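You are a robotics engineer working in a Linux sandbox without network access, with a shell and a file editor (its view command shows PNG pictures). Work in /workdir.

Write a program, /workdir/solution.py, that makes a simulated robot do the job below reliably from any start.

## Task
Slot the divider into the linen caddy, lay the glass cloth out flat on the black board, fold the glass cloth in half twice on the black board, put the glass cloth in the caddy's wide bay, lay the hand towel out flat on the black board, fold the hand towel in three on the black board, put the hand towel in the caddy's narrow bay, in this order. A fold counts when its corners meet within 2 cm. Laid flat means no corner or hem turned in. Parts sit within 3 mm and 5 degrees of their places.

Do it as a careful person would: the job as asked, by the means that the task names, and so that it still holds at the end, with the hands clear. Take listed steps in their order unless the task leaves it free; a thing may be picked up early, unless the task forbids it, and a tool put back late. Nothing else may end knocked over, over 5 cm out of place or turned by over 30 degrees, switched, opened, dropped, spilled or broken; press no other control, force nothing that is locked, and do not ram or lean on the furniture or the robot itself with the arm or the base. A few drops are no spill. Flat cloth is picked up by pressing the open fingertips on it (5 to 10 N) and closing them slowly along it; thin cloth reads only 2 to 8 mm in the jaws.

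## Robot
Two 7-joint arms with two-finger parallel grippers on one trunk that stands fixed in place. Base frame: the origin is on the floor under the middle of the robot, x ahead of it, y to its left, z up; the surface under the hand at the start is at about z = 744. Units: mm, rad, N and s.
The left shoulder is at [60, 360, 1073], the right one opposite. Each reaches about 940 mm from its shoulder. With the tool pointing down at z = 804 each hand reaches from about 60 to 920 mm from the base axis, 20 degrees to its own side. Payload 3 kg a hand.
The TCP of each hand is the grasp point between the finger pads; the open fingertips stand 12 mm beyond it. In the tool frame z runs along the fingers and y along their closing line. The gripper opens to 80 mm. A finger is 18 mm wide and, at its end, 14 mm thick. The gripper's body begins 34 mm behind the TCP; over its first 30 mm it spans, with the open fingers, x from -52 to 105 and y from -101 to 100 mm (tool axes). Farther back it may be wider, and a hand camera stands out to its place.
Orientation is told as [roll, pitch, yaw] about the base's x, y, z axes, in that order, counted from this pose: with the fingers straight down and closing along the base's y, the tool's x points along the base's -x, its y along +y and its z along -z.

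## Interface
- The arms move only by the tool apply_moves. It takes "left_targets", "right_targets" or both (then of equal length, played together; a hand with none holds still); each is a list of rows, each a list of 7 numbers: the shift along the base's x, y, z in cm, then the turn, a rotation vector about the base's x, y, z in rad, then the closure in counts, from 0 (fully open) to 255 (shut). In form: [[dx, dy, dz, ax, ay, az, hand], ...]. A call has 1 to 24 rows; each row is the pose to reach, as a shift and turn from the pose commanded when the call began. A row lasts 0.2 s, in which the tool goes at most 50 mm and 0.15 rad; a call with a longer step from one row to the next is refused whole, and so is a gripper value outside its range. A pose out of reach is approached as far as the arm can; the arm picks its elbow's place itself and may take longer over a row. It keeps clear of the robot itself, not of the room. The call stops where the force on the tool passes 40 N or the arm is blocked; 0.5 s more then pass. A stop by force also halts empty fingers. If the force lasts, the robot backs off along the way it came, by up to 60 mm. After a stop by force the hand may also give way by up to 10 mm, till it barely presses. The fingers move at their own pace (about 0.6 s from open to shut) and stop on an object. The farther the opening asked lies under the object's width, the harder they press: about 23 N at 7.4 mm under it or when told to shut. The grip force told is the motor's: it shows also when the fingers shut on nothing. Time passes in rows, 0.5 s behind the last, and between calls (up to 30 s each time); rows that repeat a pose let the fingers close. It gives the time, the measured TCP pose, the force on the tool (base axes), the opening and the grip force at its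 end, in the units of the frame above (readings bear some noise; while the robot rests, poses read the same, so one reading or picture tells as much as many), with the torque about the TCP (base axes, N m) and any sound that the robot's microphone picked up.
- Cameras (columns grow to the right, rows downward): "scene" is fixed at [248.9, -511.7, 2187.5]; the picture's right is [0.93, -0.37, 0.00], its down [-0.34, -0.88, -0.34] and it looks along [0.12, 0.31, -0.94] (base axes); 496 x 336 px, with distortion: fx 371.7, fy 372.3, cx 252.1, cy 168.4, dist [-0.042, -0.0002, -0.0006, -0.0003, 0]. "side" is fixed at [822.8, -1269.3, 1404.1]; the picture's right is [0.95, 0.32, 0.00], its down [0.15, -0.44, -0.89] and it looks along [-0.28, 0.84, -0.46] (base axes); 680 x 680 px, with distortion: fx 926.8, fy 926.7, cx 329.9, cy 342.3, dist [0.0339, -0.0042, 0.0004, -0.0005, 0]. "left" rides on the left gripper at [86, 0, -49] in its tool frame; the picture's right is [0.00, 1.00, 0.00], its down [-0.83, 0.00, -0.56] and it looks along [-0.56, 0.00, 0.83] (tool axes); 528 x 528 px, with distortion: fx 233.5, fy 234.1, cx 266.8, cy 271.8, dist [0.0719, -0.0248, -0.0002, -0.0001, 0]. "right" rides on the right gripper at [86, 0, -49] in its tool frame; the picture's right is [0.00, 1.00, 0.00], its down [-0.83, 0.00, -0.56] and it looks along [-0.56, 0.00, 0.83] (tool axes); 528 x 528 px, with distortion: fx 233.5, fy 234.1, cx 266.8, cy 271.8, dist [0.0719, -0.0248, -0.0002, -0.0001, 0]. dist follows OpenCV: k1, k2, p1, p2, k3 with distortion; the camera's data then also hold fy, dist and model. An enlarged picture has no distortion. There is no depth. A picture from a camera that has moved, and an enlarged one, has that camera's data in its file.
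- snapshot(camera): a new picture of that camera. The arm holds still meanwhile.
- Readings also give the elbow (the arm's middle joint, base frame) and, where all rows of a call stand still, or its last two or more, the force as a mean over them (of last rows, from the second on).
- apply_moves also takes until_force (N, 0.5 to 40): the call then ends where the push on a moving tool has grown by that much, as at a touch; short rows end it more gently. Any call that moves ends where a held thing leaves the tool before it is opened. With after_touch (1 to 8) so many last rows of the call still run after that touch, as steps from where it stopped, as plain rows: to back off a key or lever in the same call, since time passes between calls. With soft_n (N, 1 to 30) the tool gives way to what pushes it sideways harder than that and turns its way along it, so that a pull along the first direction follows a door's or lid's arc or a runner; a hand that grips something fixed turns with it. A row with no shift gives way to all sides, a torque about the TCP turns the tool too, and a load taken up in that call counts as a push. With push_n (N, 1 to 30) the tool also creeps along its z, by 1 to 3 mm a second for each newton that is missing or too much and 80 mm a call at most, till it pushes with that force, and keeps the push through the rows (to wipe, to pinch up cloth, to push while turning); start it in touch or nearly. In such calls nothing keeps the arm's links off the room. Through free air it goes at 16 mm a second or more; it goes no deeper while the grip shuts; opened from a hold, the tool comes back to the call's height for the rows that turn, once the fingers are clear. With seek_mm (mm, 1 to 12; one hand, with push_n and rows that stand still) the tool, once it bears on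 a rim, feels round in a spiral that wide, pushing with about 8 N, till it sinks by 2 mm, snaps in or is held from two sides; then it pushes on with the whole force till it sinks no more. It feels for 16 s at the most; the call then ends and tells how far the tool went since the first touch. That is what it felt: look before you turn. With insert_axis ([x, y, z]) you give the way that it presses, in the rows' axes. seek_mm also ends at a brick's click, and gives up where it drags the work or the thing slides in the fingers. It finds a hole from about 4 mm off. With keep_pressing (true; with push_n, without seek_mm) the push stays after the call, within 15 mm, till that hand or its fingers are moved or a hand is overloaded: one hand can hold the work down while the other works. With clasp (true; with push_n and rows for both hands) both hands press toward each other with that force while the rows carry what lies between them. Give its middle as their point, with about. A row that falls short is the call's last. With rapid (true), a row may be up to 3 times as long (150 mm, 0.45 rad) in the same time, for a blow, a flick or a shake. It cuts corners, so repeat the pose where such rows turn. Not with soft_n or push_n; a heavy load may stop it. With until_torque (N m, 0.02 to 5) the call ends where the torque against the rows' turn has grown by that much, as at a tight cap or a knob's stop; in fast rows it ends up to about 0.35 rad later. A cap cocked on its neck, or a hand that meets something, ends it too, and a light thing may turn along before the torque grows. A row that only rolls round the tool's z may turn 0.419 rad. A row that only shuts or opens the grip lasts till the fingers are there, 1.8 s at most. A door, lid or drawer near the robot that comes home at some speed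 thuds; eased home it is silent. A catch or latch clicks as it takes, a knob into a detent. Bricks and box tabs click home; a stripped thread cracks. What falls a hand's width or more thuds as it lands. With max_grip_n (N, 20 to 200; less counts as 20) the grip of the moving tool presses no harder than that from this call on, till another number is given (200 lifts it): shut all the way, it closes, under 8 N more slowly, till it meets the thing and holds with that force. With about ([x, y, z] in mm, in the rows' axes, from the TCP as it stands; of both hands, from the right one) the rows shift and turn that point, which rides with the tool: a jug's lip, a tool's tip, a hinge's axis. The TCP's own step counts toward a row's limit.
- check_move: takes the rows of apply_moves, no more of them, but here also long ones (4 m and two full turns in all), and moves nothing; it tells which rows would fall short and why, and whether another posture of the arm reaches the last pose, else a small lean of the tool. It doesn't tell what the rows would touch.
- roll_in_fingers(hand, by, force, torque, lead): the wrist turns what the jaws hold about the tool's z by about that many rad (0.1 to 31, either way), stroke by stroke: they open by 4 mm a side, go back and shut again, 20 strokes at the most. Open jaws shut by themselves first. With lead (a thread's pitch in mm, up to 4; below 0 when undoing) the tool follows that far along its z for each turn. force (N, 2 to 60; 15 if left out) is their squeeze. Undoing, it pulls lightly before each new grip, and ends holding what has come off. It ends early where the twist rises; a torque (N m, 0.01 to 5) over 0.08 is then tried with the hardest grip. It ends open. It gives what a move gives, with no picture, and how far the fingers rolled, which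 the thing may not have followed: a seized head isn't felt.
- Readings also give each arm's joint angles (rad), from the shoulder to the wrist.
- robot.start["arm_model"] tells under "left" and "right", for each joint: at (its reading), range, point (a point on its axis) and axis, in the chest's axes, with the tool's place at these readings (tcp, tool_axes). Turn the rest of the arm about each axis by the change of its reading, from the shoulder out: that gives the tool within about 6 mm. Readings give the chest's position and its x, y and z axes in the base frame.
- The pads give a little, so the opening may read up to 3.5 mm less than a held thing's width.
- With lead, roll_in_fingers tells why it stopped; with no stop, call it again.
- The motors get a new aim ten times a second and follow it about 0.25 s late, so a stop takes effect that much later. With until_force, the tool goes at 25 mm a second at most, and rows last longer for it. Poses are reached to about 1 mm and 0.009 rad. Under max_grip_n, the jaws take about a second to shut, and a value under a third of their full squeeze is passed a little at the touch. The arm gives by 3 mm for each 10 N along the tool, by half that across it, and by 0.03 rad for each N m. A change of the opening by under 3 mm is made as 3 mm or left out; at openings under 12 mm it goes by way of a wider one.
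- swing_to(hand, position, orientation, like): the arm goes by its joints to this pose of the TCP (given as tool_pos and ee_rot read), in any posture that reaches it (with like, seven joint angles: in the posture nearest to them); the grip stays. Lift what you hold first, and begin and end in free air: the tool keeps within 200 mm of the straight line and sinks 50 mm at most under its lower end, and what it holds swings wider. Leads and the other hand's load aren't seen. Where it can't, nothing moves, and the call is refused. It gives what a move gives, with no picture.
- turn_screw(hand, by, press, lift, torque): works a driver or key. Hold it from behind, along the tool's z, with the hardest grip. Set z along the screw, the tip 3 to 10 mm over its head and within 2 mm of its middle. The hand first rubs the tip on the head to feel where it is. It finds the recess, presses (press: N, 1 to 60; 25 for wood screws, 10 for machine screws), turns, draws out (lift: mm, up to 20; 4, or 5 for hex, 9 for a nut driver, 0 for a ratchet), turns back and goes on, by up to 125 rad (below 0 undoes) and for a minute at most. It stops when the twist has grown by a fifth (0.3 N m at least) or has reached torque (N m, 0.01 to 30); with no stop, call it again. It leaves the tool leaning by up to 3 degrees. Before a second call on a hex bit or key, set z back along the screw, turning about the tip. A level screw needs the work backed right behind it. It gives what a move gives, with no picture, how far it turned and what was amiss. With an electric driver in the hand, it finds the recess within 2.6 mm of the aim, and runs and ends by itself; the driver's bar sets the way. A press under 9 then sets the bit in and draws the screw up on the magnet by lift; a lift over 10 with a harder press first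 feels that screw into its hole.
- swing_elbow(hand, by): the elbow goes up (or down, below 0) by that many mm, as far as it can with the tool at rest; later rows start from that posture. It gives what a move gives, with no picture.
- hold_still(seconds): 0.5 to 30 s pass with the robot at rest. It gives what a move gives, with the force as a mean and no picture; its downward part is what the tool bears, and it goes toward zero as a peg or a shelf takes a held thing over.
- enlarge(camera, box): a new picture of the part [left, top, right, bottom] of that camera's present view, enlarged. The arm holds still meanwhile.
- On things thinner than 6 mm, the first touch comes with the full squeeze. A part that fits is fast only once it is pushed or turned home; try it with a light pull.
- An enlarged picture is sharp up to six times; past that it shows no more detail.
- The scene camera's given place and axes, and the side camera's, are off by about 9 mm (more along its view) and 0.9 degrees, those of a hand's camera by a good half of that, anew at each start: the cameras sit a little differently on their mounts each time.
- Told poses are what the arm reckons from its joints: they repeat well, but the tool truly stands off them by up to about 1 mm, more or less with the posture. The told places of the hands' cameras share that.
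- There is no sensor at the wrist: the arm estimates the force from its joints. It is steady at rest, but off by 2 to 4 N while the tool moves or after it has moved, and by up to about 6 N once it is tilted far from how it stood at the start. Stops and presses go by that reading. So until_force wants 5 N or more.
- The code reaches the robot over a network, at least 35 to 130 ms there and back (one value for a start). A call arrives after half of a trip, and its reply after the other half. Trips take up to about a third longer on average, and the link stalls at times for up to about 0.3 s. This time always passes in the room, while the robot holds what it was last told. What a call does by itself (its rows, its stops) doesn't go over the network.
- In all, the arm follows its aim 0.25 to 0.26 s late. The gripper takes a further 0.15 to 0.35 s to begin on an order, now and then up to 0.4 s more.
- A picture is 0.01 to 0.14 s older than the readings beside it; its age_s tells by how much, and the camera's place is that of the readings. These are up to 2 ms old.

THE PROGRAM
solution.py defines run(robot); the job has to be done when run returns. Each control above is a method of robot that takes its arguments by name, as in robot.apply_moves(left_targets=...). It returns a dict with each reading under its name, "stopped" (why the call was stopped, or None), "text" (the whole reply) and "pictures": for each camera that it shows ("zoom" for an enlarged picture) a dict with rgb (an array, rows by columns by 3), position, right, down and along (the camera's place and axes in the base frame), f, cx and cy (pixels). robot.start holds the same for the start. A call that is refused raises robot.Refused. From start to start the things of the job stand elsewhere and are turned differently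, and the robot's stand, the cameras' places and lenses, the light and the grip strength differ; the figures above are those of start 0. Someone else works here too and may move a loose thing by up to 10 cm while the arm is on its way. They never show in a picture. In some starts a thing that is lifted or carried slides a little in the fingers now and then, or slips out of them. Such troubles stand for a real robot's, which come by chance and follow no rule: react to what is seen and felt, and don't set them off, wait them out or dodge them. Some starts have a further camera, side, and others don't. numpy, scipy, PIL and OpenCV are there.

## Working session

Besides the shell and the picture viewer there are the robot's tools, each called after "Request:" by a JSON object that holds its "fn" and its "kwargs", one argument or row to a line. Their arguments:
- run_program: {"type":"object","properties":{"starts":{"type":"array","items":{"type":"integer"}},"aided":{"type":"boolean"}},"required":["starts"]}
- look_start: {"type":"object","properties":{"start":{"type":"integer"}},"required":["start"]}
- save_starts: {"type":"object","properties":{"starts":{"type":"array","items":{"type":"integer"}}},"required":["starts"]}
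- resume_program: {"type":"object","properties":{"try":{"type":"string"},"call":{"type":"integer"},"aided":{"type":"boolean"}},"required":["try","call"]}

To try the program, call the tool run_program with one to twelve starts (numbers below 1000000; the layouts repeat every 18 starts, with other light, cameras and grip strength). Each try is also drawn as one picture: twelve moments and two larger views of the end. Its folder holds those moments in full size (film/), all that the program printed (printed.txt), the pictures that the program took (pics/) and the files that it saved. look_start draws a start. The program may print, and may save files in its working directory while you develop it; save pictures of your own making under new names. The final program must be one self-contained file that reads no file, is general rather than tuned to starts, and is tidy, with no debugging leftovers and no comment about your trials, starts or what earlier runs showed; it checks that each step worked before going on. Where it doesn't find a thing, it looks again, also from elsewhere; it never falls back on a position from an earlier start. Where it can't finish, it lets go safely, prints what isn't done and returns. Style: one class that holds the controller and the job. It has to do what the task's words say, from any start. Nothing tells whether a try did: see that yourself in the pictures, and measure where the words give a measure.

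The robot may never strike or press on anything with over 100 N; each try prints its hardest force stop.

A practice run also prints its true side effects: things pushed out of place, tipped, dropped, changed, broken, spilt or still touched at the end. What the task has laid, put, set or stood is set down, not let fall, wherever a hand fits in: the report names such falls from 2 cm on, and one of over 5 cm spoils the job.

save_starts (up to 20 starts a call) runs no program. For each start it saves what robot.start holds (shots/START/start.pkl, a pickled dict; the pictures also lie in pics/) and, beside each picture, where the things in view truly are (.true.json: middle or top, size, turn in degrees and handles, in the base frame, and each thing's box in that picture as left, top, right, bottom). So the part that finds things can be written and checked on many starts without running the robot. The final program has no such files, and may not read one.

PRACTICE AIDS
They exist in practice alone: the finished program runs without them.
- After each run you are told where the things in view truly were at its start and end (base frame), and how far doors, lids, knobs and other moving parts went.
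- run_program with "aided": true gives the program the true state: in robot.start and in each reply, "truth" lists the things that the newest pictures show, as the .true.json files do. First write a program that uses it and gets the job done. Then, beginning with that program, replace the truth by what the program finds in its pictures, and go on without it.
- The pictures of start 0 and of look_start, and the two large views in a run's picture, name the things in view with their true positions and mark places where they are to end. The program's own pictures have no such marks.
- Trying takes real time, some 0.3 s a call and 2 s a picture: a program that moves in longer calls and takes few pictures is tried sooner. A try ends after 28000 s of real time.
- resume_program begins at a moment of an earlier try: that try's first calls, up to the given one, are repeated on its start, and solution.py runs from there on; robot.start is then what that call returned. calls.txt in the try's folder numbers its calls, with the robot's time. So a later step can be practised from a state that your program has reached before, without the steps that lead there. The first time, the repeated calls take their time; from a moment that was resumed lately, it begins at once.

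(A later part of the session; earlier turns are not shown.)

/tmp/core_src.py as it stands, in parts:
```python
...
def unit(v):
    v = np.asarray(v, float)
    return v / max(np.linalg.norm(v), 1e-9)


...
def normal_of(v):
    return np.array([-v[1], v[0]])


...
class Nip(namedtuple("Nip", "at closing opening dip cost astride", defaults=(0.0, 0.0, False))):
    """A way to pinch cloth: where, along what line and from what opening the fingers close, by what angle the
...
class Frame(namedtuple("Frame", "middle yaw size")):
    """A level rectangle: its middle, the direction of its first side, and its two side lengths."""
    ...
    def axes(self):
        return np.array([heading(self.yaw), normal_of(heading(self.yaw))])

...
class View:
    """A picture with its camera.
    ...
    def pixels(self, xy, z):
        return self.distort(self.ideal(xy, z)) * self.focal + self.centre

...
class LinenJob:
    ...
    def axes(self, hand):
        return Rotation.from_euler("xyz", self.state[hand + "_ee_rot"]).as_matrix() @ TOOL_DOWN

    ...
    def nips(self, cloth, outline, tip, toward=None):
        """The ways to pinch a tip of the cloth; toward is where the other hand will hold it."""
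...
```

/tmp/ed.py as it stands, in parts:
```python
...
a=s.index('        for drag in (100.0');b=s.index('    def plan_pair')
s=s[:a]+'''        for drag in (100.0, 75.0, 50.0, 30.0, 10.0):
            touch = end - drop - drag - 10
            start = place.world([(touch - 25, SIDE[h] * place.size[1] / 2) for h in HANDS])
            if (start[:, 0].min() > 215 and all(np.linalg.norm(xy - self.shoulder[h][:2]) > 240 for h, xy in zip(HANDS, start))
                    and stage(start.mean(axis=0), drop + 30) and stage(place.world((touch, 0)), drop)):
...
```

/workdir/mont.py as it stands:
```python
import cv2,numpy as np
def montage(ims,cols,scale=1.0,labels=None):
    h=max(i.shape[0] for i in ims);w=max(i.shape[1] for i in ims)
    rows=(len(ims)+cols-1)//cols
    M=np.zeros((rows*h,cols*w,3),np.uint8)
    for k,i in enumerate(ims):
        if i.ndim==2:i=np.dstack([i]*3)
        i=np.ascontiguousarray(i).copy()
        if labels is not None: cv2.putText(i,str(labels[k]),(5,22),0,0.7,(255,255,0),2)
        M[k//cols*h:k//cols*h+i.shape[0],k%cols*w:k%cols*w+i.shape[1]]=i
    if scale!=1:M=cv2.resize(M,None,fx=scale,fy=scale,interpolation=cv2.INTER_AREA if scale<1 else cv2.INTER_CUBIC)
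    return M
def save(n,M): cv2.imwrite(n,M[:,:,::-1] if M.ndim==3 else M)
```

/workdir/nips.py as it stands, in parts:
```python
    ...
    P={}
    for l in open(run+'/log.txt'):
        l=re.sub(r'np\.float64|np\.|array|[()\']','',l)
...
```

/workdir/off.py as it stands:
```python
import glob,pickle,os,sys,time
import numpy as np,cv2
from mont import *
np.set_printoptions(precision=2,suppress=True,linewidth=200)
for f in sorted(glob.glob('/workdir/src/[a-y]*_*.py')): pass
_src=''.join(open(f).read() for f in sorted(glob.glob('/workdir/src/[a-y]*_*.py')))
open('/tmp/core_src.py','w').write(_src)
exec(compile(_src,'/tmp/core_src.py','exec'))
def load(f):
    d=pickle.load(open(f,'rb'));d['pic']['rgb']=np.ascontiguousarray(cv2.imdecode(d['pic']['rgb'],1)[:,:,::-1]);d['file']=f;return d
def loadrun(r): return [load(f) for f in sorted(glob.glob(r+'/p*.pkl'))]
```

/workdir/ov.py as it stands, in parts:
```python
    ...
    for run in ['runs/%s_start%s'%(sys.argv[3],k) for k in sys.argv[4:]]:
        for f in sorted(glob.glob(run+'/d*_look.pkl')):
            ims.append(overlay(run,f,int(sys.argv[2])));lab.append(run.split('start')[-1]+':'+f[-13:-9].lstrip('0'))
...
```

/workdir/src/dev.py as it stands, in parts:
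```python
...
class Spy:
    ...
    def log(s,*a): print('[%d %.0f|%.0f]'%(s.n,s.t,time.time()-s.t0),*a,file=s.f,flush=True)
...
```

```bash
cd /workdir; cat src/d_look.py src/d_z_divider.py
```

```text
    # ------------------------------------------------------------------ looking

    def picture(self, camera):
        """A new view, its colours scaled so that the board is neutral and the table's green reads 100."""
        view = View(self.robot.snapshot(camera=camera)["pictures"][camera], self.mount.get(camera), self.tint.get(camera, 1.0))
        if self.tint:
            rgb = view.rgb
            top = is_green(cv2.blur(rgb, (5, 5))) & prism_mask(view, self.table, TABLE_Z, TABLE_Z)
            if top.sum() > 200:
                view.gain = view.gain * 100 / np.percentile(rgb[top][:, 1], 60)
        return view

    def enlarged(self, camera, view, points, z, margin):
        """A closer view of the part of a view that holds these points."""
        pixels = np.vstack([view.pixels(points + margin * heading(a), z) for a in np.arange(8) * np.pi / 4])
        box = np.concatenate([np.clip(pixels.min(axis=0), 0, view.size), np.clip(pixels.max(axis=0), 0, view.size)])
        reply = self.robot.enlarge(camera=camera, box=[int(v) for v in box])
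        return View(reply["pictures"]["zoom"], self.mount.get(camera), view.gain)

    def view_pose(self, hand, target, height, twists=(0.0, 0.5, -0.5)):
        """A pose from which a hand's camera looks down on a place, and how far it has to stand off."""
        bearing = self.bearing(hand, target)
        for back in (0, -40, 40, -80, 80, -120, 120, -160, 160, 200, 240, 280, 320, 360, 400, 450, 500, 600):
            for tilt in (0.35, 0.2, 0.05):
                for yaw in bearing - SIDE[hand] * np.array(twists):
                    eye = target - heading(yaw) * height * np.tan(0.37 - tilt) - heading(bearing) * back
                    aside = back * np.cos(yaw - bearing) / height
                    pose = self.camera_pose(hand, at_height(eye, BOARD_Z + height), yaw, tilt - 0.8 * np.arctan(aside))
                    if self.reaches(hand, pose):
                        return pose, float(np.linalg.norm(eye - target))
        raise Trouble("no view of a place from the %s hand" % hand)

    def look(self, hand, target, height, twists=(0.0, 0.5, -0.5)):
        self.travel({hand: self.view_pose(hand, target, height, twists)[0]})
        return self.picture(hand)

    def overview(self):
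        self.travel({})
        return self.picture("scene")

    def find_workplace(self):
        """Find table, board and caddy, and true up the hand cameras on the board's edges."""
        scene = self.overview()
        self.table, rough, self.caddy = survey(scene)
        for hand, place in (("right", (550, -350)), ("right", (550, -650)), ("left", (550, 100))):
            if rough is None or self.caddy is None:
                table, board, caddy = survey(self.look(hand, np.array(place), 560))
                self.table, rough, self.caddy = self.table or table, rough or board, self.caddy or caddy
        if rough is None or self.caddy is None:
            raise Trouble("the board or the caddy isn't seen")
        shots = [(hand, self.robot.start["pictures"][hand]) for hand in HANDS]
        for hand, offset, height, twist in (("left", (0, 0), 430, 0.0), ("left", (-170, 170), 230, 1.2),
                                            ("left", (60, 190), 260, -1.0), ("right", (0, 0), 430, 0.0),
                                            ("right", (-170, 130), 220, 1.4), ("right", (170, -170), 220, 2.4),
                                            ("right", (170, -170), 220, -1.2)):
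            shots.append((hand, self.look(hand, rough.world(offset), height, (twist,)).picture))
        self.tint = {hand: tint_of([View(p, self.mount[hand]) for h, p in shots if h == hand], rough) for hand in HANDS}
        self.tint["scene"] = tint_of([scene], rough)
        self.board, self.mount, misfit = calibrate(shots, rough, self.mount, self.tint)
        self.log("calibrated", self.board, misfit, self.tint)
        if misfit > 1:
            raise Trouble("the board's edges aren't seen clearly")
        shift = self.board.corners()[2] - rough.corners()[2]
        self.table = self.table._replace(middle=self.table.middle + shift, yaw=self.board.yaw)
        self.caddy = self.squared(self.caddy._replace(middle=self.caddy.middle + shift))

    @staticmethod
    def squared(caddy):
        """A rough footprint of the caddy with its true size, the first side along the slot."""
        return caddy.facing(caddy.yaw + np.pi / 2 * np.argmin(caddy.size))._replace(size=CADDY_SIZE)

    def level(self, xy, margin=0.0):
        """The height of what lies under the highest of some points."""
        return BOARD_Z if np.min(self.board.outside(xy)) < margin else TABLE_Z

    def hand_for(self, xy):
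        return min(HANDS, key=lambda hand: np.linalg.norm(xy - self.shoulder[hand][:2]))

    def above(self, hand, frame, z, yaw=None):
        """The pose over a thing's middle with the jaws across its first side, as near to a yaw as can be."""
        yaw = self.bearing(hand, frame.middle) - 0.5 * SIDE[hand] if yaw is None else yaw
        at = at_height(frame.middle, z)
        return Pose(at, min(self.yaws(hand, at, frame.yaw), key=lambda y: abs(y - yaw)), 80.0, self.lean_for(hand, at))

    def look_along(self, hand, frame):
        """A view from over a thing's first axis that shows both its ends."""
        pose = self.above(hand, frame, RIM_Z + 270)
        at = pose.at - at_height(50 * heading(pose.yaw), 0.0)
        self.travel({hand: pose._replace(at=at, lean=self.lean_for(hand, at))})
        return self.picture(hand)

    def find_caddy(self):
        """Measure the caddy from straight above; returns the view."""
        for attempt in range(5):
            view = self.look_along(self.hand_for(self.caddy.middle), self.caddy)
            caddy, support = fit_box(view, self.caddy, (110.0, 40.0, 10.0, 4.0), CADDY_LOOKS)
            self.log("caddy", caddy, support.tolist())
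            moved = np.linalg.norm(caddy.middle - self.caddy.middle)
            if support.max(axis=1).min() >= 10:
                self.caddy = caddy
                if moved < 25 and (support.min() >= 6 or attempt > 1):
                    return view
            else:
                self.caddy = self.squared(survey(self.overview())[2] or self.caddy)
        raise Trouble("the caddy isn't seen clearly")

    def find_cloth(self, cloth, near=None, height=470.0, layers=1):
        """The cloth's outline, seen from above by a hand; it is sought near a place first, then everywhere."""
        places = [near, None] + [self.table.world((x, y)) for y in (450, 0, -450) for x in (-120, 120)]
        for place in places[near is None:]:
            if place is None:
                rough = Outline.find(self.overview(), cloth, self.table, self.caddy)
                if rough is None:
                    continue
                place = rough.middle
            for rise in (0.0, 50.0, 90.0):
                hand = min(HANDS, key=lambda h: self.view_pose(h, place, height + rise)[1]
                           + 0.05 * np.linalg.norm(place - self.shoulder[h][:2]))
                view = self.look(hand, place, height + rise)
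                outline = Outline.find(view, cloth, self.table, self.caddy, layers)
                other = Outline.find(view, HAND_TOWEL, self.table, self.caddy) if cloth is GLASS_CLOTH else None
                if other and (other.whole or self.heap is None):
                    self.heap = Frame.around(other.points)
                if outline is None:
                    break
                place = Frame.around(outline.points).middle
                if outline.whole:
                    close = self.enlarged(hand, view, outline.points, BOARD_Z, 25.0)
                    self.untwist()
                    return Outline.find(close, cloth, self.table, self.caddy, layers) or outline
        raise Trouble("the %s isn't seen" % cloth.name)

    # ------------------------------------------------------------------ the divider

    def find_divider(self, hand, view):
        """The divider's outline from straight above, and that view; it is sought in a view first, then all over."""
        for place in [None] + [self.table.world((x, y)) for y in (-400, 0, 400) for x in (120, -120)]:
            if place is not None:
                view = self.look(self.hand_for(place), place, 450.0)
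            divider = divider_seen(view, self.table, self.caddy, RIM_Z - 20)
            for _ in range(4):
                if divider is None or self.needed_lean(hand, at_height(divider.middle, RIM_Z)) is None:
                    break
                aim, view = divider.middle, self.look_along(hand, divider)
                divider = divider_seen(view, self.table, self.caddy, RIM_Z)
                self.log("divider", divider)
                if divider and divider.size[0] > 220 and np.all(np.abs(divider.local(aim)) < (35, 20)):
                    return divider, view
        raise Trouble("the divider isn't seen within reach")

    def still_stands(self, hand, divider, looks):
        """Come down close over the divider; False if it has been moved meanwhile."""
        self.go([{hand: self.above(hand, divider, RIM_Z + 42, self.pose(hand).yaw)}], 70.0)
        seen, support = fit_box(self.picture(hand), divider, (10.0, 4.0), looks)
        self.log("close look", divider.local(seen.middle), support.tolist())
        return support[1].max() >= 4 and abs(divider.local(seen.middle)[1]) < 3

    def holds_divider(self, hand, width=DIVIDER_SIZE[1]):
        return self.opening[hand] == 0 and -4.5 < self.width(hand) - width < 3

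    def in_caddy(self, divider):
        return self.caddy.outside(divider.world([(x, 0) for x in np.linspace(-130, 130, 9)])).min() < 0

    def lift_clear(self, hand):
        self.move([{hand: Pose(at_height(self.tcp(hand), RIM_Z + DIVIDER_HEIGHT + 10))}], 30.0)

    def take_divider(self, hand, divider, heights):
        """Close the jaws across the divider at ever lower heights till they hold it, and lift it."""
        for z in heights:
            grasp = self.above(hand, divider, z, self.pose(hand).yaw)._replace(opening=divider.size[1] + 28)
            if self.move([{hand: grasp}], 15.0):
                break
            self.grip([hand], [divider.size[1] + 8, 0.0])
            self.log("gripped", self.width(hand), self.state[hand + "_finger_force"], self.force(hand))
            if self.holds_divider(hand, divider.size[1]):
                break
            self.grip([hand], [grasp.opening])
        self.lift_clear(hand)
        return self.holds_divider(hand, divider.size[1])

    def pick_up_fallen(self, hand, divider):
        """Take up a divider that is on its side or askew in the caddy; returns the hand that has it then."""
        flat = divider.size[1] > 2.5 * DIVIDER_SIZE[1]
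        width, height = (DIVIDER_HEIGHT, DIVIDER_SIZE[1]) if flat else (DIVIDER_SIZE[1], DIVIDER_HEIGHT)
        passes = flat and not self.in_caddy(divider)
        yaw = self.above(hand, divider, RIM_Z).yaw
        spot = Frame(divider.middle - passes * 0.4 * HANDS_APART * heading(yaw), yaw, np.array([DIVIDER_SIZE[0], width]))
        floors = np.linspace(RIM_Z, CADDY_FLOOR_Z + 4 * flat, 3) if self.in_caddy(divider) else [self.level(spot.middle)]
        self.go([{hand: self.above(hand, spot, RIM_Z + 90, yaw)}], 70.0)
        taken = self.take_divider(hand, spot, [floor + max(height - DIVIDER_BITE, FINGERTIP + 1) for floor in floors])
        return self.pass_divider(hand) if taken and passes else hand

    def pass_divider(self, giver):
        """Pass a divider that is held flat to the other hand, at right angles; returns the hand that has it."""
        def pose(hand, back, opening=None, tilt=np.pi / 4):
            yaw = -SIDE[hand] * np.pi / 2
            lean = lean_toward(heading(0.0) * (tilt if hand == giver else -tilt))
            at = self.shoulder[hand] * (1, 0, 1) + (400, SIDE[hand] * HANDS_APART / 2, -120)
            return Pose(at - back * tool_axes(yaw, lean)[:, 2], yaw, opening, lean)

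        taker, edge = OTHER[giver], DIVIDER_HEIGHT / 2 - DIVIDER_BITE
        self.move([{giver: Pose(at_height(self.tcp(giver), TRAVEL_Z))}, {giver: pose(giver, 0, tilt=0.0)}, {giver: pose(giver, 0)}])
        if self.holds_divider(giver, DIVIDER_HEIGHT):
            self.move([{taker: pose(taker, 130, 80.0)}, {taker: pose(taker, edge)}], 30.0)
            self.grip([taker], [20.0, 0.0])
        if not self.holds_divider(taker):
            self.move([{taker: pose(taker, 130, 80.0)}, {taker: self.rest_pose(taker)}])
            return giver
        self.grip([giver], [80.0])
        self.move([{giver: pose(giver, 130)}, {giver: self.rest_pose(giver)}])
        return taker

    def put_divider_down(self, hand):
        """Set a held divider down on the board, which also levels it."""
        spot = Frame(self.board.world((-90, 45 * SIDE[hand])), self.board.yaw + np.pi / 2, DIVIDER_SIZE)
        over = self.above(hand, spot, RIM_Z + DIVIDER_HEIGHT + 45)._replace(opening=0.0)
        self.move([{hand: Pose(at_height(self.tcp(hand), over.at[2]))}, {hand: over}], 30.0)
        if self.holds(hand):
            drop = DIVIDER_HEIGHT - DIVIDER_BITE - 12 if self.holds_divider(hand) else FINGERTIP
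            self.move([{hand: Pose(at_height(self.tcp(hand), BOARD_Z + drop))}], 5.0, until_force=8.0)
        self.grip([hand], [self.width(hand) + 8, min(self.width(hand) + 38, 80.0)])

    def caddy_unmoved(self, hand):
        """Whether the caddy's edges, in both directions, are still seen where they were."""
        view = self.picture(hand)
        view.last_row = PALM_ROW
        fitting = np.zeros(2)
        for pixels, z, axis, sign in box_edges(view, self.caddy, 14.0, CADDY_LOOKS):
            fitting[axis] += len(pixels)
        self.log("hover look", fitting)
        return fitting.min() >= 2

    def lower_divider(self, hand):
        """Dip one end into its slot, slide it against the wall, level the divider and lower it; True once down."""
        slot = Frame(self.caddy.world((0, self.slot)), self.caddy.yaw, DIVIDER_SIZE)
        yaw = self.above(hand, slot, RIM_Z + 60).yaw
        ahead = heading(yaw)
        wall = slot.middle - (CADDY_SIZE[0] / 2 - CADDY_WALL) * ahead
        heel = np.array([DIVIDER_SIZE[0] / 2, 0.0, DIVIDER_HEIGHT - DIVIDER_BITE - 12])

        def stages(*steps):
            return [{hand: Pose(at_height(wall + play * ahead, z) - tool_axes(yaw, lean_toward(tilt * ahead)) @ heel,
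                                yaw, None, lean_toward(tilt * ahead))} for play, z, tilt in steps]

        if (self.move(stages((5, RIM_Z + 32, 0.0), (5, RIM_Z + 20, 0.07))) or not self.caddy_unmoved(hand)
                or self.move(stages((5, RIM_Z, 0.07)), 4.0, until_force=8.0)
                or self.move(stages((-5, RIM_Z, 0.07), (-5, RIM_Z, 0.06), (-4.2, RIM_Z, 0.05), (-4, RIM_Z, 0.035),
                                    (-4, RIM_Z, 0.02), (-4, RIM_Z, 0.0)), 2.5, until_force=12.0)):
            return False
        self.move(stages((-4, RIM_Z - 15, 0.0), (1.5, CADDY_FLOOR_Z + 16, 0.0)), 5.0, until_force=15.0)
        self.grip([hand], [0.0] * 5, push_n=8.0)
        self.log("lowered", self.tcp(hand), self.force(hand))
        return self.tcp(hand)[2] < CADDY_FLOOR_Z + DIVIDER_HEIGHT

    def is_seated(self, hand, divider):
        """Whether the divider is seen in line with its slot, and its top is felt as low as it can go."""
        ends = self.caddy.local(divider.world([(x * DIVIDER_SIZE[0] / 2, 0) for x in (-1, 1)]))
        if divider.size[1] > 2 * DIVIDER_SIZE[1] or np.abs(ends[:, 1] - self.slot).max() > 7:
            return False
        top = CADDY_FLOOR_Z + DIVIDER_HEIGHT + FINGERTIP
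        over = self.above(hand, divider, top + 60)._replace(opening=0.0)
        self.go([{hand: over}], 70.0)
        self.move([{hand: Pose(at_height(over.at, top + 3))}], 5.0, until_force=7.0)
        self.grip([hand], [0.0] * 6, push_n=9.0)
        seated = abs(self.tcp(hand)[2] - top) < 3
        self.log("pressed", self.tcp(hand)[2] - top, self.force(hand), ends[:, 1])
        self.move([{hand: over}])
        return seated

    def fit_divider(self):
        for attempt in range(14):
            view = self.find_caddy()
            self.slot = self.slot or SLOT_OFFSET * slot_side(view, self.caddy)
            hand = self.hand_for(self.caddy.middle)
            divider, view = self.find_divider(hand, view)
            if self.is_seated(hand, divider):
                return
            if self.in_caddy(divider) or divider.size[1] > 2.5 * DIVIDER_SIZE[1]:
                hand = self.pick_up_fallen(hand, divider)
            else:
                top = DIVIDER_HEIGHT + self.level(divider.middle)
                looks = DIVIDER_LOOKS._replace(top=top)
                divider, support = fit_box(view, divider._replace(size=DIVIDER_SIZE), (25.0, 20.0, 6.0), looks)
                self.log("stands", divider, support.tolist())
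                if (support[0].max() >= 2 and support[1].max() >= 8 and self.still_stands(hand, divider, looks)
                        and self.take_divider(hand, divider, [top - DIVIDER_BITE]) and self.lower_divider(hand)):
                    self.grip([hand], [40.0])
            if self.holds(hand):
                self.put_divider_down(hand)
        raise Trouble("the divider would not go into its slot")
```

```bash
cd /workdir; cat exp/e30.py; ls runs | tail -15
```

```text
VAR=0
CAP[0]=600
class Exp(Dev):
    def main(s):
        global PINCH_PUSH
        s.find_workplace();s.slot=23.;c=GLASS_CLOTH;near=None
        i=[0,1,3,4,5,6,8,10,11,14,15,16].index(s.k);n=0
        while 1:
            o=s.find_cloth(c,near);own=s.own(c.name);tips=o.tips();opts=[];bite=(26,33,39,45,52,62)[(i+n//2*2)%6];slow=(n+1)%2
            for t in tips:
                k=np.argmin(np.linalg.norm(own[:,:2]-t.at,axis=1))
                if t.square>.4 and np.linalg.norm(own[k,:2]-t.at)<6 and own[k,2] in(741,745):
                    for al,ac in(t.edges,t.edges[::-1]):
                        nip=Nip.at_edge(t.at+12*al,ac,bite,2.,10.)
                        if np.prod(np.sign(s.board.outside(nip.fingers())))<0 or np.abs(s.board.outside(nip.fingers())).min()<9: continue
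                        straight=o.edge(int(np.argmin(np.linalg.norm(o.points-t.at,axis=1))),1 if ac is t.edges[1] else -1,80)[2]
                        for h in HANDS: opts+=[(cost+straight/3,k,h,nip,p) for cost,p in s.pinch_stances({h:nip},2.)]
            if not opts:
                PINCH_PUSH=7.5;_,nips,poses=s.plan_single(c,o,[t._replace(misses=np.random.rand()*2) for t in tips]);near=o.middle
                if not s.travel(s.over(nips,poses,70)) and s.pinch(nips,poses,9.,100*UP): near=s.trail(c,*nips)
                continue
            _,k,h,nip,poses=min(opts,key=lambda x:x[0]);nips={h:nip};PINCH_PUSH=(7.5,18.)[i//6];n+=1
            s.travel(s.over(nips,poses,50));tr=[]
            def rel(): p=s.own(c.name)[k]-fingertips(s.pose(h))*[1,1,0]-[0,0,own[k,2]];tr.append('%.0f:%.0f/%.0f'%(s.width(h),p[:2]@nip.closing+s.width(h)/2,p[2]))
            s.press(nips,poses,4.,[] if slow else [0.,0.]);rel();fz=s.force(h)[2]
            if slow:
                for g in list(np.arange(bite-2,11,-5))+[0.]:
                    s.grip([h],[g],push_n=PINCH_PUSH);rel()
            s.jaws([h],110);s.move([s.shifted([h],60*UP)]);rel()
            s.log('REL bite',bite,'push',PINCH_PUSH,fz,'slow' if slow else 'fast','w',s.width(h),*tr)
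            if s.holds(h): near=s.trail(c,h)
            else: s.let_go([h]);near=o.middle
081_start50
081_start51
081_start52
082_start36
082_start37
082_start39
082_start40
082_start41
082_start42
082_start44
082_start46
082_start47
082_start50
082_start51
082_start52
```

```bash
cd /workdir; for d in src_v1 src_b29 src_b43 src_b47; do echo "== $d"; grep -h -A1 "    def " $d/g_*.py | grep -v "^--" | cut -c1-190; done; cat pk.py; python3 -c "import mujoco" 2>&1 | tail -1
```

```text
== src_v1
    def fold_descent(self, goals, way, rise, z, yaws):
        """The stages that bring the held corners down on their goals from over the fold."""
    def plan_fold(self, cloth, corners, side, short_of, layers, least_pull=0.0):
        """How to fold one side of a cloth over to short_of mm before the opposite side; None if it can't be done.
    def plan_second_fold(self, cloth, corners):
        """The best second fold; the corners are those of a Frame whose first side runs the way of the first fold."""
    def plan_first_fold(self, cloth, corners):
        """The best fold across a flat cloth's length that a second one can follow; None if there is none."""
    def corner_shift(self, hand, cloth, expected):
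        """How far from where it is expected a hand's camera sees a corner of the cloth; None if it sees none."""
    def fold(self, cloth, plan):
        """Carry two corners over; from the top of their way, look again where they are to go."""
    def folded(self, cloth, plan):
        """Make a fold and look at it; returns the outline and its corners."""
== src_b29
    def arch_stages(self, arch):
        """The stages over the fold, halfway down, just short of the goals, and on them; None for one out of reach."""
    def plan_fold(self, cloth, corners, side, short_of, layers, pulls):
        """How to fold one side of a cloth over to short_of mm before the opposite side; None if it can't be done.
    def plan_second_fold(self, cloth, corners, step=25.0):
        """The best second fold; the corners are those of a Frame whose first side runs the way of the first fold."""
    def plan_first_fold(self, cloth, corners):
        """The best fold across a flat cloth's length that a second one can follow; None if there is none."""
    def corner_shift(self, hand, cloth, expected, way, across):
        """How far from where it is expected a hand's camera sees a corner, ahead and to the left; nan if unseen."""
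    def fold(self, cloth, plan, height):
        """Carry two corners over, steering by the two that stay, which lie at a height. False if it hasn't taken them up."""
    def measure(self, cloth, frame):
        """The outline and the corners of a folded cloth that lies about a footprint."""
== src_b43
    def arch_stages(self, arch):
        """The stages over the fold, halfway down, just short of the goals, and on them; None for one out of reach."""
    def plan_fold(self, cloth, corners, side, short_of, layers, pulls):
        """How to fold one side of a cloth over to short_of mm before the opposite side; None if it can't be done.
    def plan_second_fold(self, cloth, corners, step=25.0):
        """The best second fold; the corners are those of a Frame whose first side runs the way of the first fold."""
    def plan_first_fold(self, cloth, corners):
        """The best fold across a flat cloth's length that a second one can follow; None if there is none."""
    def corner_shift(self, hand, cloth, expected, way, across):
        """How far from where it is expected a hand's camera sees a corner, ahead and to the left; nan if unseen."""
    def fold(self, cloth, plan, height, wary):
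        """Carry two corners over, steering by the two that stay, which lie at a height.
    def measure(self, cloth, frame):
        """The outline and the corners of a folded cloth that lies about a footprint."""
    def folded_corners(self, cloth, plan, bulge):
        """The corners of the cloth after a fold, once its size shows that the fold's corners have met."""
    def fold_again(self, cloth, first):
        """Make the second fold.
== src_b47
    def arch_stages(self, arch):
        """The stages over the fold, halfway down, just short of the goals, and on them; None for one out of reach."""
    def plan_fold(self, cloth, corners, side, short_of, held, layers, pulls):
        """How to fold one side of a cloth over to short_of mm before the opposite side; None if it can't be done.
    def plan_second_fold(self, cloth, corners, step=25.0):
        """The best second fold; the corners are those of a Frame whose first side runs the way of the first fold."""
    def plan_first_fold(self, cloth, corners):
        """The best fold across a flat cloth's length that a second one can follow; None if there is none."""
    def corner_shift(self, hand, cloth, expected, way, across):
        """How far from where it is expected a hand's camera sees a corner, ahead and to the left; nan if unseen."""
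    def fold(self, cloth, plan, wary):
        """Carry two corners over, steering by the two that stay.
    def measure(self, cloth, frame, layers):
        """The corners of a folded cloth that lies about a footprint."""
    def folded_corners(self, cloth, plan):
        """The corners of the cloth after a fold, once its size shows that the fold's corners have met."""
    def fold_again(self, cloth, first):
        """Make the second fold.
from off import *
import os
if os.path.exists("view/a.png"): os.remove("view/a.png")
# pk.py cols size run:n,n,n run:n ...
ims=[];lab=[];S=int(sys.argv[2])
for a in sys.argv[3:]:
    r,ns=a.split(':')
    for n in ns.split(','):
        fs=[f for f in sorted(glob.glob(glob.glob('runs/'+r+('' if 'start' in r else '_*'))[0]+'/p*.pkl')) if int(f[-8:-4])<=int(n)]
        im=load(fs[-1])['pic']['rgb'];im=(255*(im/255.)**.75).astype(np.uint8)
        ims.append(cv2.resize(im,None,fx=S/max(im.shape),fy=S/max(im.shape),interpolation=cv2.INTER_AREA));lab.append(r.replace('_start','/')+':'+n)
save('view/a.png',montage(ims,int(sys.argv[1]),1,lab))
```

```bash
cd /workdir; grep REL runs/082_*/log.txt | sed 's/runs\/082_start//; s/\/log.txt//' | cut -c1-200
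```

```text
36:[55 106|307] REL bite 26 push 18.0 18.3 slow w 2.5 36:14/0 24:3/0 18:-5/0 14:-10/0 6:-11/0 2:-17/50
36:[76 138|388] REL bite 26 push 18.0 1.0 fast w 0.0 3:3/0 0:5/0
36:[93 163|449] REL bite 39 push 18.0 17.0 slow w 0.0 49:8/0 35:1/0 32:1/0 26:-0/0 21:-3/0 15:-16/0 12:-16/0 4:-19/0 0:-33/0
36:[103 176|467] REL bite 39 push 18.0 -1.1 fast w 0.0 48:10/0 0:-15/0
37:[30 46|96] REL bite 26 push 7.5 6.7 slow w 0.0 36:7/0 25:1/0 9:1/2 14:1/0 8:0/1 0:-4/2
37:[62 109|283] REL bite 26 push 7.5 8.4 fast w 2.3 2:1/3 2:1/62
37:[81 141|380] REL bite 39 push 7.5 7.8 slow w 3.0 49:13/0 37:4/0 31:4/0 27:1/3 21:-0/2 16:-0/0 12:1/0 4:0/0 3:1/57
37:[93 168|451] REL bite 39 push 7.5 7.4 fast w 2.8 3:2/0 3:2/57
37:[114 201|551] REL bite 52 push 7.5 7.1 slow w 12.0 63:7/1 50:-0/1 44:-0/1 39:-0/1 34:-0/0 30:0/0 24:0/0 20:1/0 14:0/0 12:0/0 12:4/59
39:[31 45|85] REL bite 33 push 7.5 10.8 slow w 2.4 43:8/1 31:1/1 25:-0/1 19:-0/1 14:-0/1 2:1/1 2:0/59
39:[46 75|178] REL bite 33 push 7.5 7.9 fast w 2.2 2:1/0 2:1/58
42:[41 65|162] REL bite 26 push 7.5 7.0 slow w 1.9 36:10/3 24:1/2 19:3/3 14:5/12 2:1/13 2:1/70
47:[33 51|104] REL bite 39 push 7.5 6.0 slow w 2.6 49:9/0 37:-0/0 30:-0/0 27:-0/0 21:-0/0 16:0/0 11:0/0 3:1/0 3:0/58
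47:[47 82|183] REL bite 39 push 7.5 7.1 fast w 2.6 3:0/11 3:1/70
47:[69 120|287] REL bite 52 push 7.5 7.2 slow w 10.2 63:8/0 50:2/1 44:3/1 39:3/0 34:2/0 29:3/0 24:3/0 20:2/0 14:3/0 10:2/0 10:3/58
47:[81 146|355] REL bite 52 push 7.5 7.8 fast w 4.0 12:2/0 4:2/56
47:[98 179|432] REL bite 26 push 7.5 8.2 slow w 1.7 37:9/0 22:1/0 18:1/0 14:-0/0 2:2/0 2:10/48
47:[121 226|564] REL bite 26 push 7.5 7.6 fast w 1.7 2:1/12 2:1/69
50:[42 75|175] REL bite 26 push 18.0 15.5 slow w 1.7 35:8/2 24:2/2 19:2/7 14:2/12 6:4/12 2:1/68
50:[65 117|290] REL bite 26 push 18.0 18.1 fast w 2.0 9:2/1 2:2/52
50:[84 150|375] REL bite 39 push 18.0 18.8 slow w 2.3 49:12/0 37:2/0 32:3/0 26:2/3 21:1/3 17:1/0 12:0/0 2:1/1 2:1/56
50:[97 175|439] REL bite 39 push 18.0 17.7 fast w 2.3 2:0/0 2:1/54
50:[118 213|542] REL bite 52 push 18.0 1.7 slow w 2.6 62:9/0 50:1/2 44:1/5 39:1/2 35:1/0 30:2/1 20:1/0 20:1/1 16:2/3 3:0/7 3:1/67
51:[35 50|115] REL bite 52 push 18.0 16.0 slow w 12.7 62:13/0 50:2/0 43:1/0 40:1/0 33:0/0 29:1/0 24:2/0 19:1/0 13:0/1 13:-0/0 13:1/59
51:[69 116|296] REL bite 52 push 18.0 1.9 fast w 11.7 24:2/1 12:4/59
52:[59 96|261] REL bite 52 push 18.0 18.6 slow w 2.4 62:11/0 50:2/0 43:2/0 38:2/0 34:1/0 29:1/0 24:1/0 19:1/0 15:6/0 2:-0/0 2:0/55
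```

```bash
cd /workdir; python3 pk.py 4 400 082_start37:62,81,93,114 082_start39:31,46 082_start42:41 082_start47:33,47,69,121 082_start50:42
```

```text
(no output)
```

View /workdir/view/a.png

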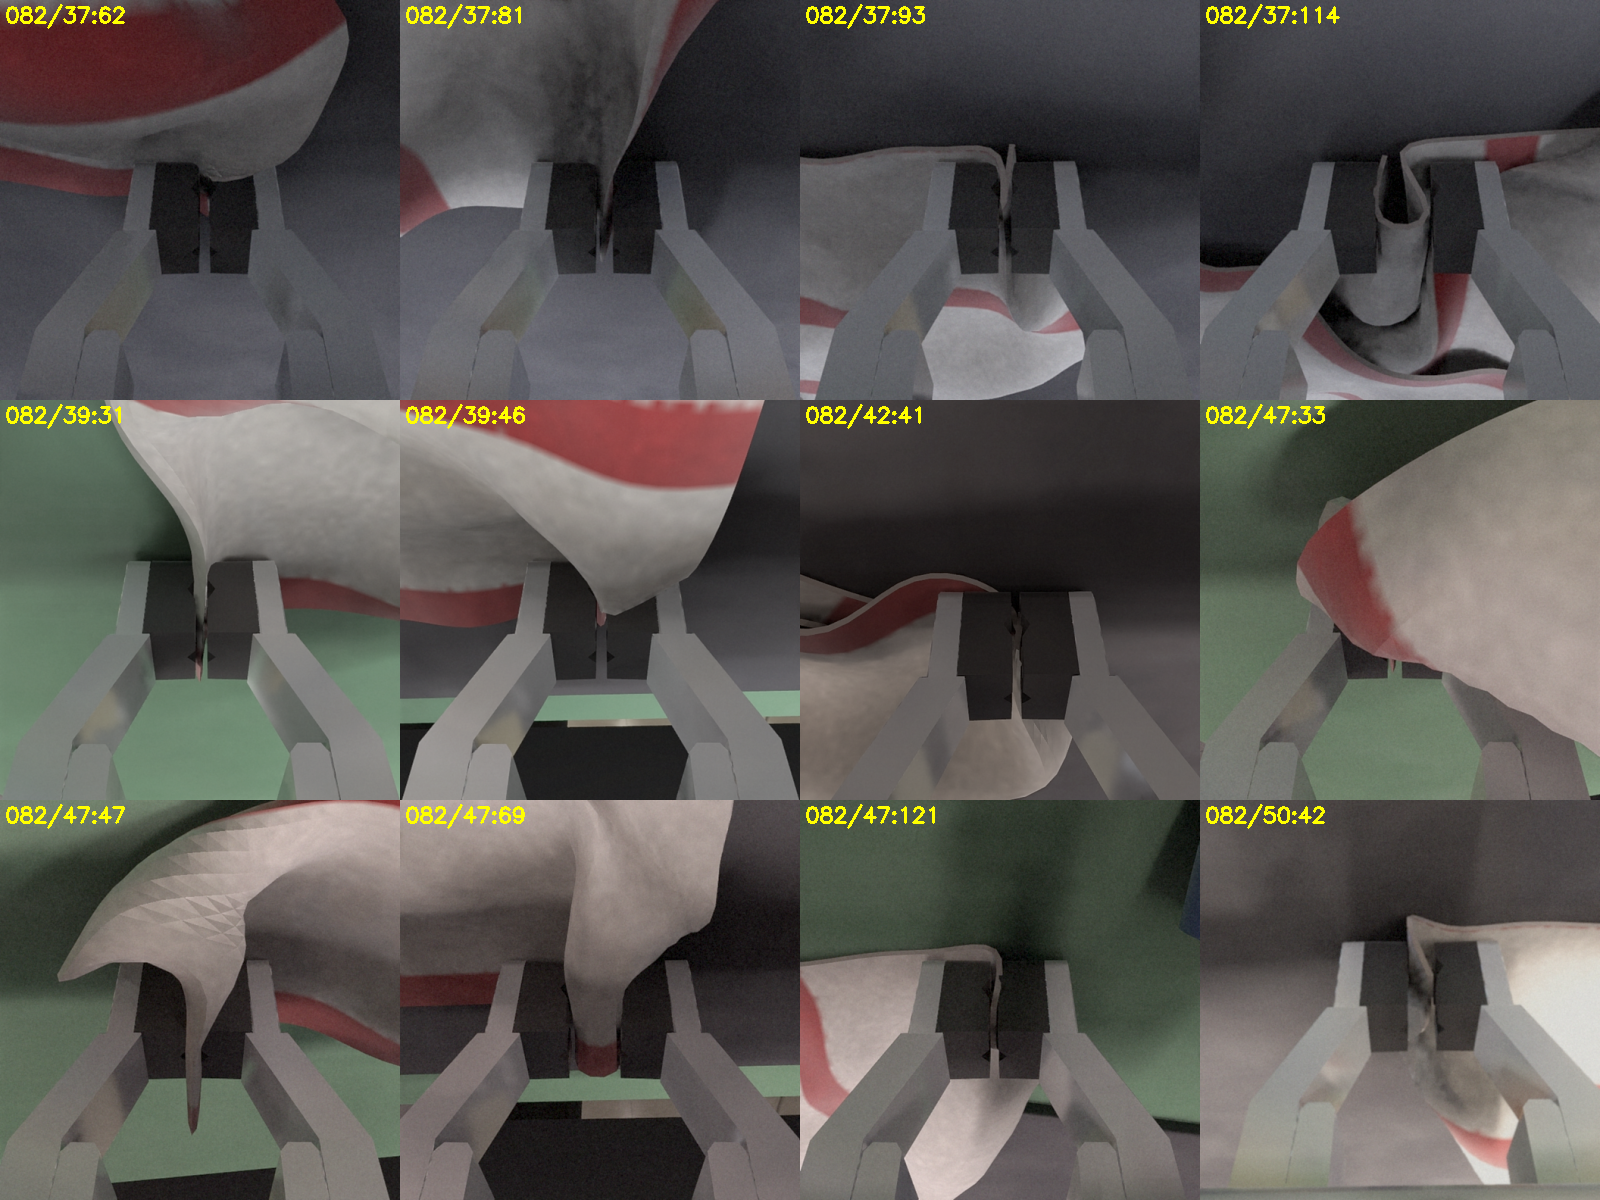

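```bash
cd /workdir; cat off.py | head -60; cat nips.py; cat sm.py; grep -h "laid" runs/081_start36/log.txt | head -3
```

```text
import glob,pickle,os,sys,time
import numpy as np,cv2
from mont import *
np.set_printoptions(precision=2,suppress=True,linewidth=200)
for f in sorted(glob.glob('/workdir/src/[a-y]*_*.py')): pass
_src=''.join(open(f).read() for f in sorted(glob.glob('/workdir/src/[a-y]*_*.py')))
open('/tmp/core_src.py','w').write(_src)
exec(compile(_src,'/tmp/core_src.py','exec'))
def load(f):
    d=pickle.load(open(f,'rb'));d['pic']['rgb']=np.ascontiguousarray(cv2.imdecode(d['pic']['rgb'],1)[:,:,::-1]);d['file']=f;return d
def loadrun(r): return [load(f) for f in sorted(glob.glob(r+'/p*.pkl'))]
from off import *
import re
# nips.py runglob filter cols size : crops round each spreading nip
ims=[];lab=[];S=int(sys.argv[4]);rows=[]
for run in sorted(glob.glob('runs/'+sys.argv[1])):
    P={}
    for l in open(run+'/log.txt'):
        l=re.sub(r'np\.float64|np\.|array|[()\']','',l)
        if '] pinched' in l: P[int(l[1:].split()[0])]={a:(float(c),float(w),float(f)) for a,b,c,w,g,f in re.findall(r'(left|right), (\w+), (-?[\d.e-]+), ([\d.]+), ([\d.-]+), ([\d.-]+)',l)}
    for f in sorted(glob.glob(run+'/d*_pair.pkl')):
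        d=pickle.load(open(f,'rb'));n=d['n'];k=[m for m in P if n<m<=n+7]
        if not k: continue
        pf=[g for g in sorted(glob.glob(run+'/p*.pkl')) if int(g[-8:-4])<=n-(3 if 'shown' in d else 0)][-1];p=None
        for h,t in d['nips'].items():
            nip=Nip(*t);z,w,force=P[k[0]][h]
            if p is None: p=load(pf);v=View(p['pic'],p['extra']['mount'].get(p['cam']));B=Frame(*p['extra']['board'])
            on=''.join('B' if o<0 else 'T' for o in B.outside(nip.fingers()));kind='a' if nip.astride else 'e' if nip.dip>0 else 'r';share=d['truth']['lies_open'];name=d['truth']['name']
            C=np.array(d['truth']['own_corners']);dist=np.linalg.norm(C[:,:2]-nip.at,axis=1).min()
            rows.append((kind,on,share>.75,w<.4))
            if not eval(sys.argv[2]): continue
            g=np.linspace(-70,70,S);grid=nip.at+g[::-1,None,None]*nip.closing-g[None,:,None]*normal_of(nip.closing)
            px=v.pixels(grid.reshape(-1,2),745.).reshape(S,S,2).astype(np.float32);im=cv2.remap(p['pic']['rgb'],px[...,0],px[...,1],cv2.INTER_LINEAR)
            to=lambda a,b:(int((70-b)/140*S),int((70-a)/140*S))
            for sg in(1,-1): cv2.rectangle(im,to(sg*nip.opening/2,-9),to(sg*(nip.opening/2+14),9),(0,255,255),1)
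            for c in C: cv2.circle(im,to((c[:2]-nip.at)@nip.closing,(c[:2]-nip.at)@normal_of(nip.closing)),3,(0,255,0),-1)
            ims.append(im);lab.append('%s:%d %s%.0f'%(run.split('start')[-1],n,kind,z))
save('view/a.png',montage(ims,int(sys.argv[3]),1,lab));print(len(ims))
from collections import Counter
c=Counter(r[:3] for r in rows);m=Counter(r[:3] for r in rows if r[3])
for k in sorted(c): print(k,m[k],'/',c[k])
import sys,glob,re
for d in sorted(glob.glob('runs/'+sys.argv[1])):
    out=[]
    for l in open(d+'/log.txt'):
        l=re.sub(r'np\.float64|np\.|array|[()\']','',l)
        m=re.match(r'\[(\d+) (\d+)\|(\d+)\] (.*)',l)
        if not m: continue
        n,t,r,s=m.groups()
        if s.startswith('DBG look'): out.append('\n  @%s %s'%(n,s.split()[-1]))
        elif s.startswith('flat?'): flat=re.findall(r'-?\d+\.?\d*(?:e-?\d+)?',s)
        elif s.startswith('pinched'):
            out.append('P['+' '.join('%s%s z%.0f w%.1f'%(a[0].upper(),'e' if b.startswith('T') else 'a',float(c),float(w)) for a,b,c,w in re.findall(r'(left|right), (\w+), (-?[\d.e-]+), ([\d.]+)',s))+']')
        elif s.startswith('lifted') and ' 0.0' in s.replace('[',' '): out.append('MISS')
        elif s.startswith('laid'): out.append('laid%s'%re.search(r'size=\[\s*[\d.]+\s*,\s*(\d+)',s).group(1))
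        elif s.startswith('STOPPED'): out.append('!force' if 'limit' in s else '!slip' if 'left the' in s else '!blocked' if 'blocked' in s else '')
        elif s.startswith('first fold'): out.append('FOLD1' if 'None' not in s else 'nofold')
        elif s.startswith('second fold'): out.append('F2?')
        elif s.startswith('slid'): out.append('slid')
        elif s.startswith('DBG measured'): out.append('\n  @%s M %s'%(n,s[s.index('} ')+2:].replace(' ','')))
        elif s.startswith(('TROUBLE','EXC','SPLAY','PRESS','DBG stowed')): out.append(s[:150])
        elif s.startswith('END'): out.append('END %s|%s'%(t,r))
        if s.startswith('DBG look') and float(flat[7])>.9: out.append('(%s)'%','.join('%.0f'%float(x) for x in flat[:7]+flat[8:]))
    print(d,*out)
[89 153|459] laid Frame(middle=array([566.1,  68.8]), yaw=np.float64(-0.14793406743879006), size=array([309., 477.])) [(2.1, np.float64(0.003)), (1.7, np.float64(0.0019999999999999996))]
[117 197|610] laid Frame(middle=array([446.2,  48.5]), yaw=np.float64(0.0020659325612099686), size=array([309., 427.])) [(1.7, np.float64(0.002)), (1.9, np.float64(0.0019999999999999996))]
[166 268|795] laid Frame(middle=array([521.2,  23.7]), yaw=np.float64(0.05206593256120997), size=array([427., 309.])) [(1.7, np.float64(0.007)), (1.7, np.float64(0.009486820173195128))]
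```

```bash
cd /workdir; cat > hg.py <<'E'
from off import *
import re
# hg.py runglob filter cols size : the cloth after each two-hand hang, laying direction up
ims=[];lab=[];S=int(sys.argv[4])
for run in sorted(glob.glob('runs/'+sys.argv[1])):
    ds=[pickle.load(open(f,'rb')) for f in sorted(glob.glob(run+'/d*_pair.pkl')+glob.glob(run+'/d*_look.pkl'))]
    for l in open(run+'/log.txt'):
        if '] laid' not in l: continue
        n=int(l[1:].split()[0]);x=[float(a) for a in re.findall(r'-?\d+\.\d*(?:e-?\d+)?',l.replace('float64',''))];P=Frame(np.array(x[:2]),x[2],np.array(x[3:5]))
        pair=[d for d in ds if d['tag']=='pair' and d['n']<n][-1];after=[d for d in ds if d['tag']=='look' and d['n']>n]
        if not after or len(pair['nips'])<2: continue
        after=after[0];nips={h:Nip(*t) for h,t in pair['nips'].items()};before=pair['truth']['lies_open'];share=after['truth']['lies_open'];name=after['truth']['name']
        way=-normal_of(unit(nips['left'].at-nips['right'].at));C=np.array(pair['truth']['own_corners'])
        flip=(C[:,:2].mean(0)-(nips['left'].at+nips['right'].at)/2)@way>0
        if not eval(sys.argv[2]): continue
        p=load([g for g in sorted(glob.glob(run+'/p*.pkl')) if int(g[-8:-4])<=after['n']][-1]);v=View(p['pic'],p['extra']['mount'].get(p['cam']))
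        g=np.linspace(-250,250,S);mid=after['outline'].mean(0);grid=mid+g[::-1,None,None]*P.axes[0]-g[None,:,None]*P.axes[1]
        px=v.pixels(grid.reshape(-1,2),745.).reshape(S,S,2).astype(np.float32);im=cv2.remap(p['pic']['rgb'],px[...,0],px[...,1],cv2.INTER_LINEAR)
        for c in np.array(after['truth']['own_corners']): cv2.circle(im,(int((250-(c[:2]-mid)@P.axes[1])/500*S),int((250-(c[:2]-mid)@P.axes[0])/500*S)),2,(0,255,0),-1)
        ims.append(im);lab.append('%s:%d %s %s'%(run.split('start')[-1],after['n'],'FL' if flip else 'NA',' '.join(('a' if q.astride else 'e' if q.dip>0 else 'r')+'%+.0f'%(q.closing@way*2) for q in nips.values())))
save('view/a.png',montage(ims,int(sys.argv[3]),1,lab));print(len(ims))
E
python3 hg.py '081*' 'share>.8' 8 245
```

```text
57
```

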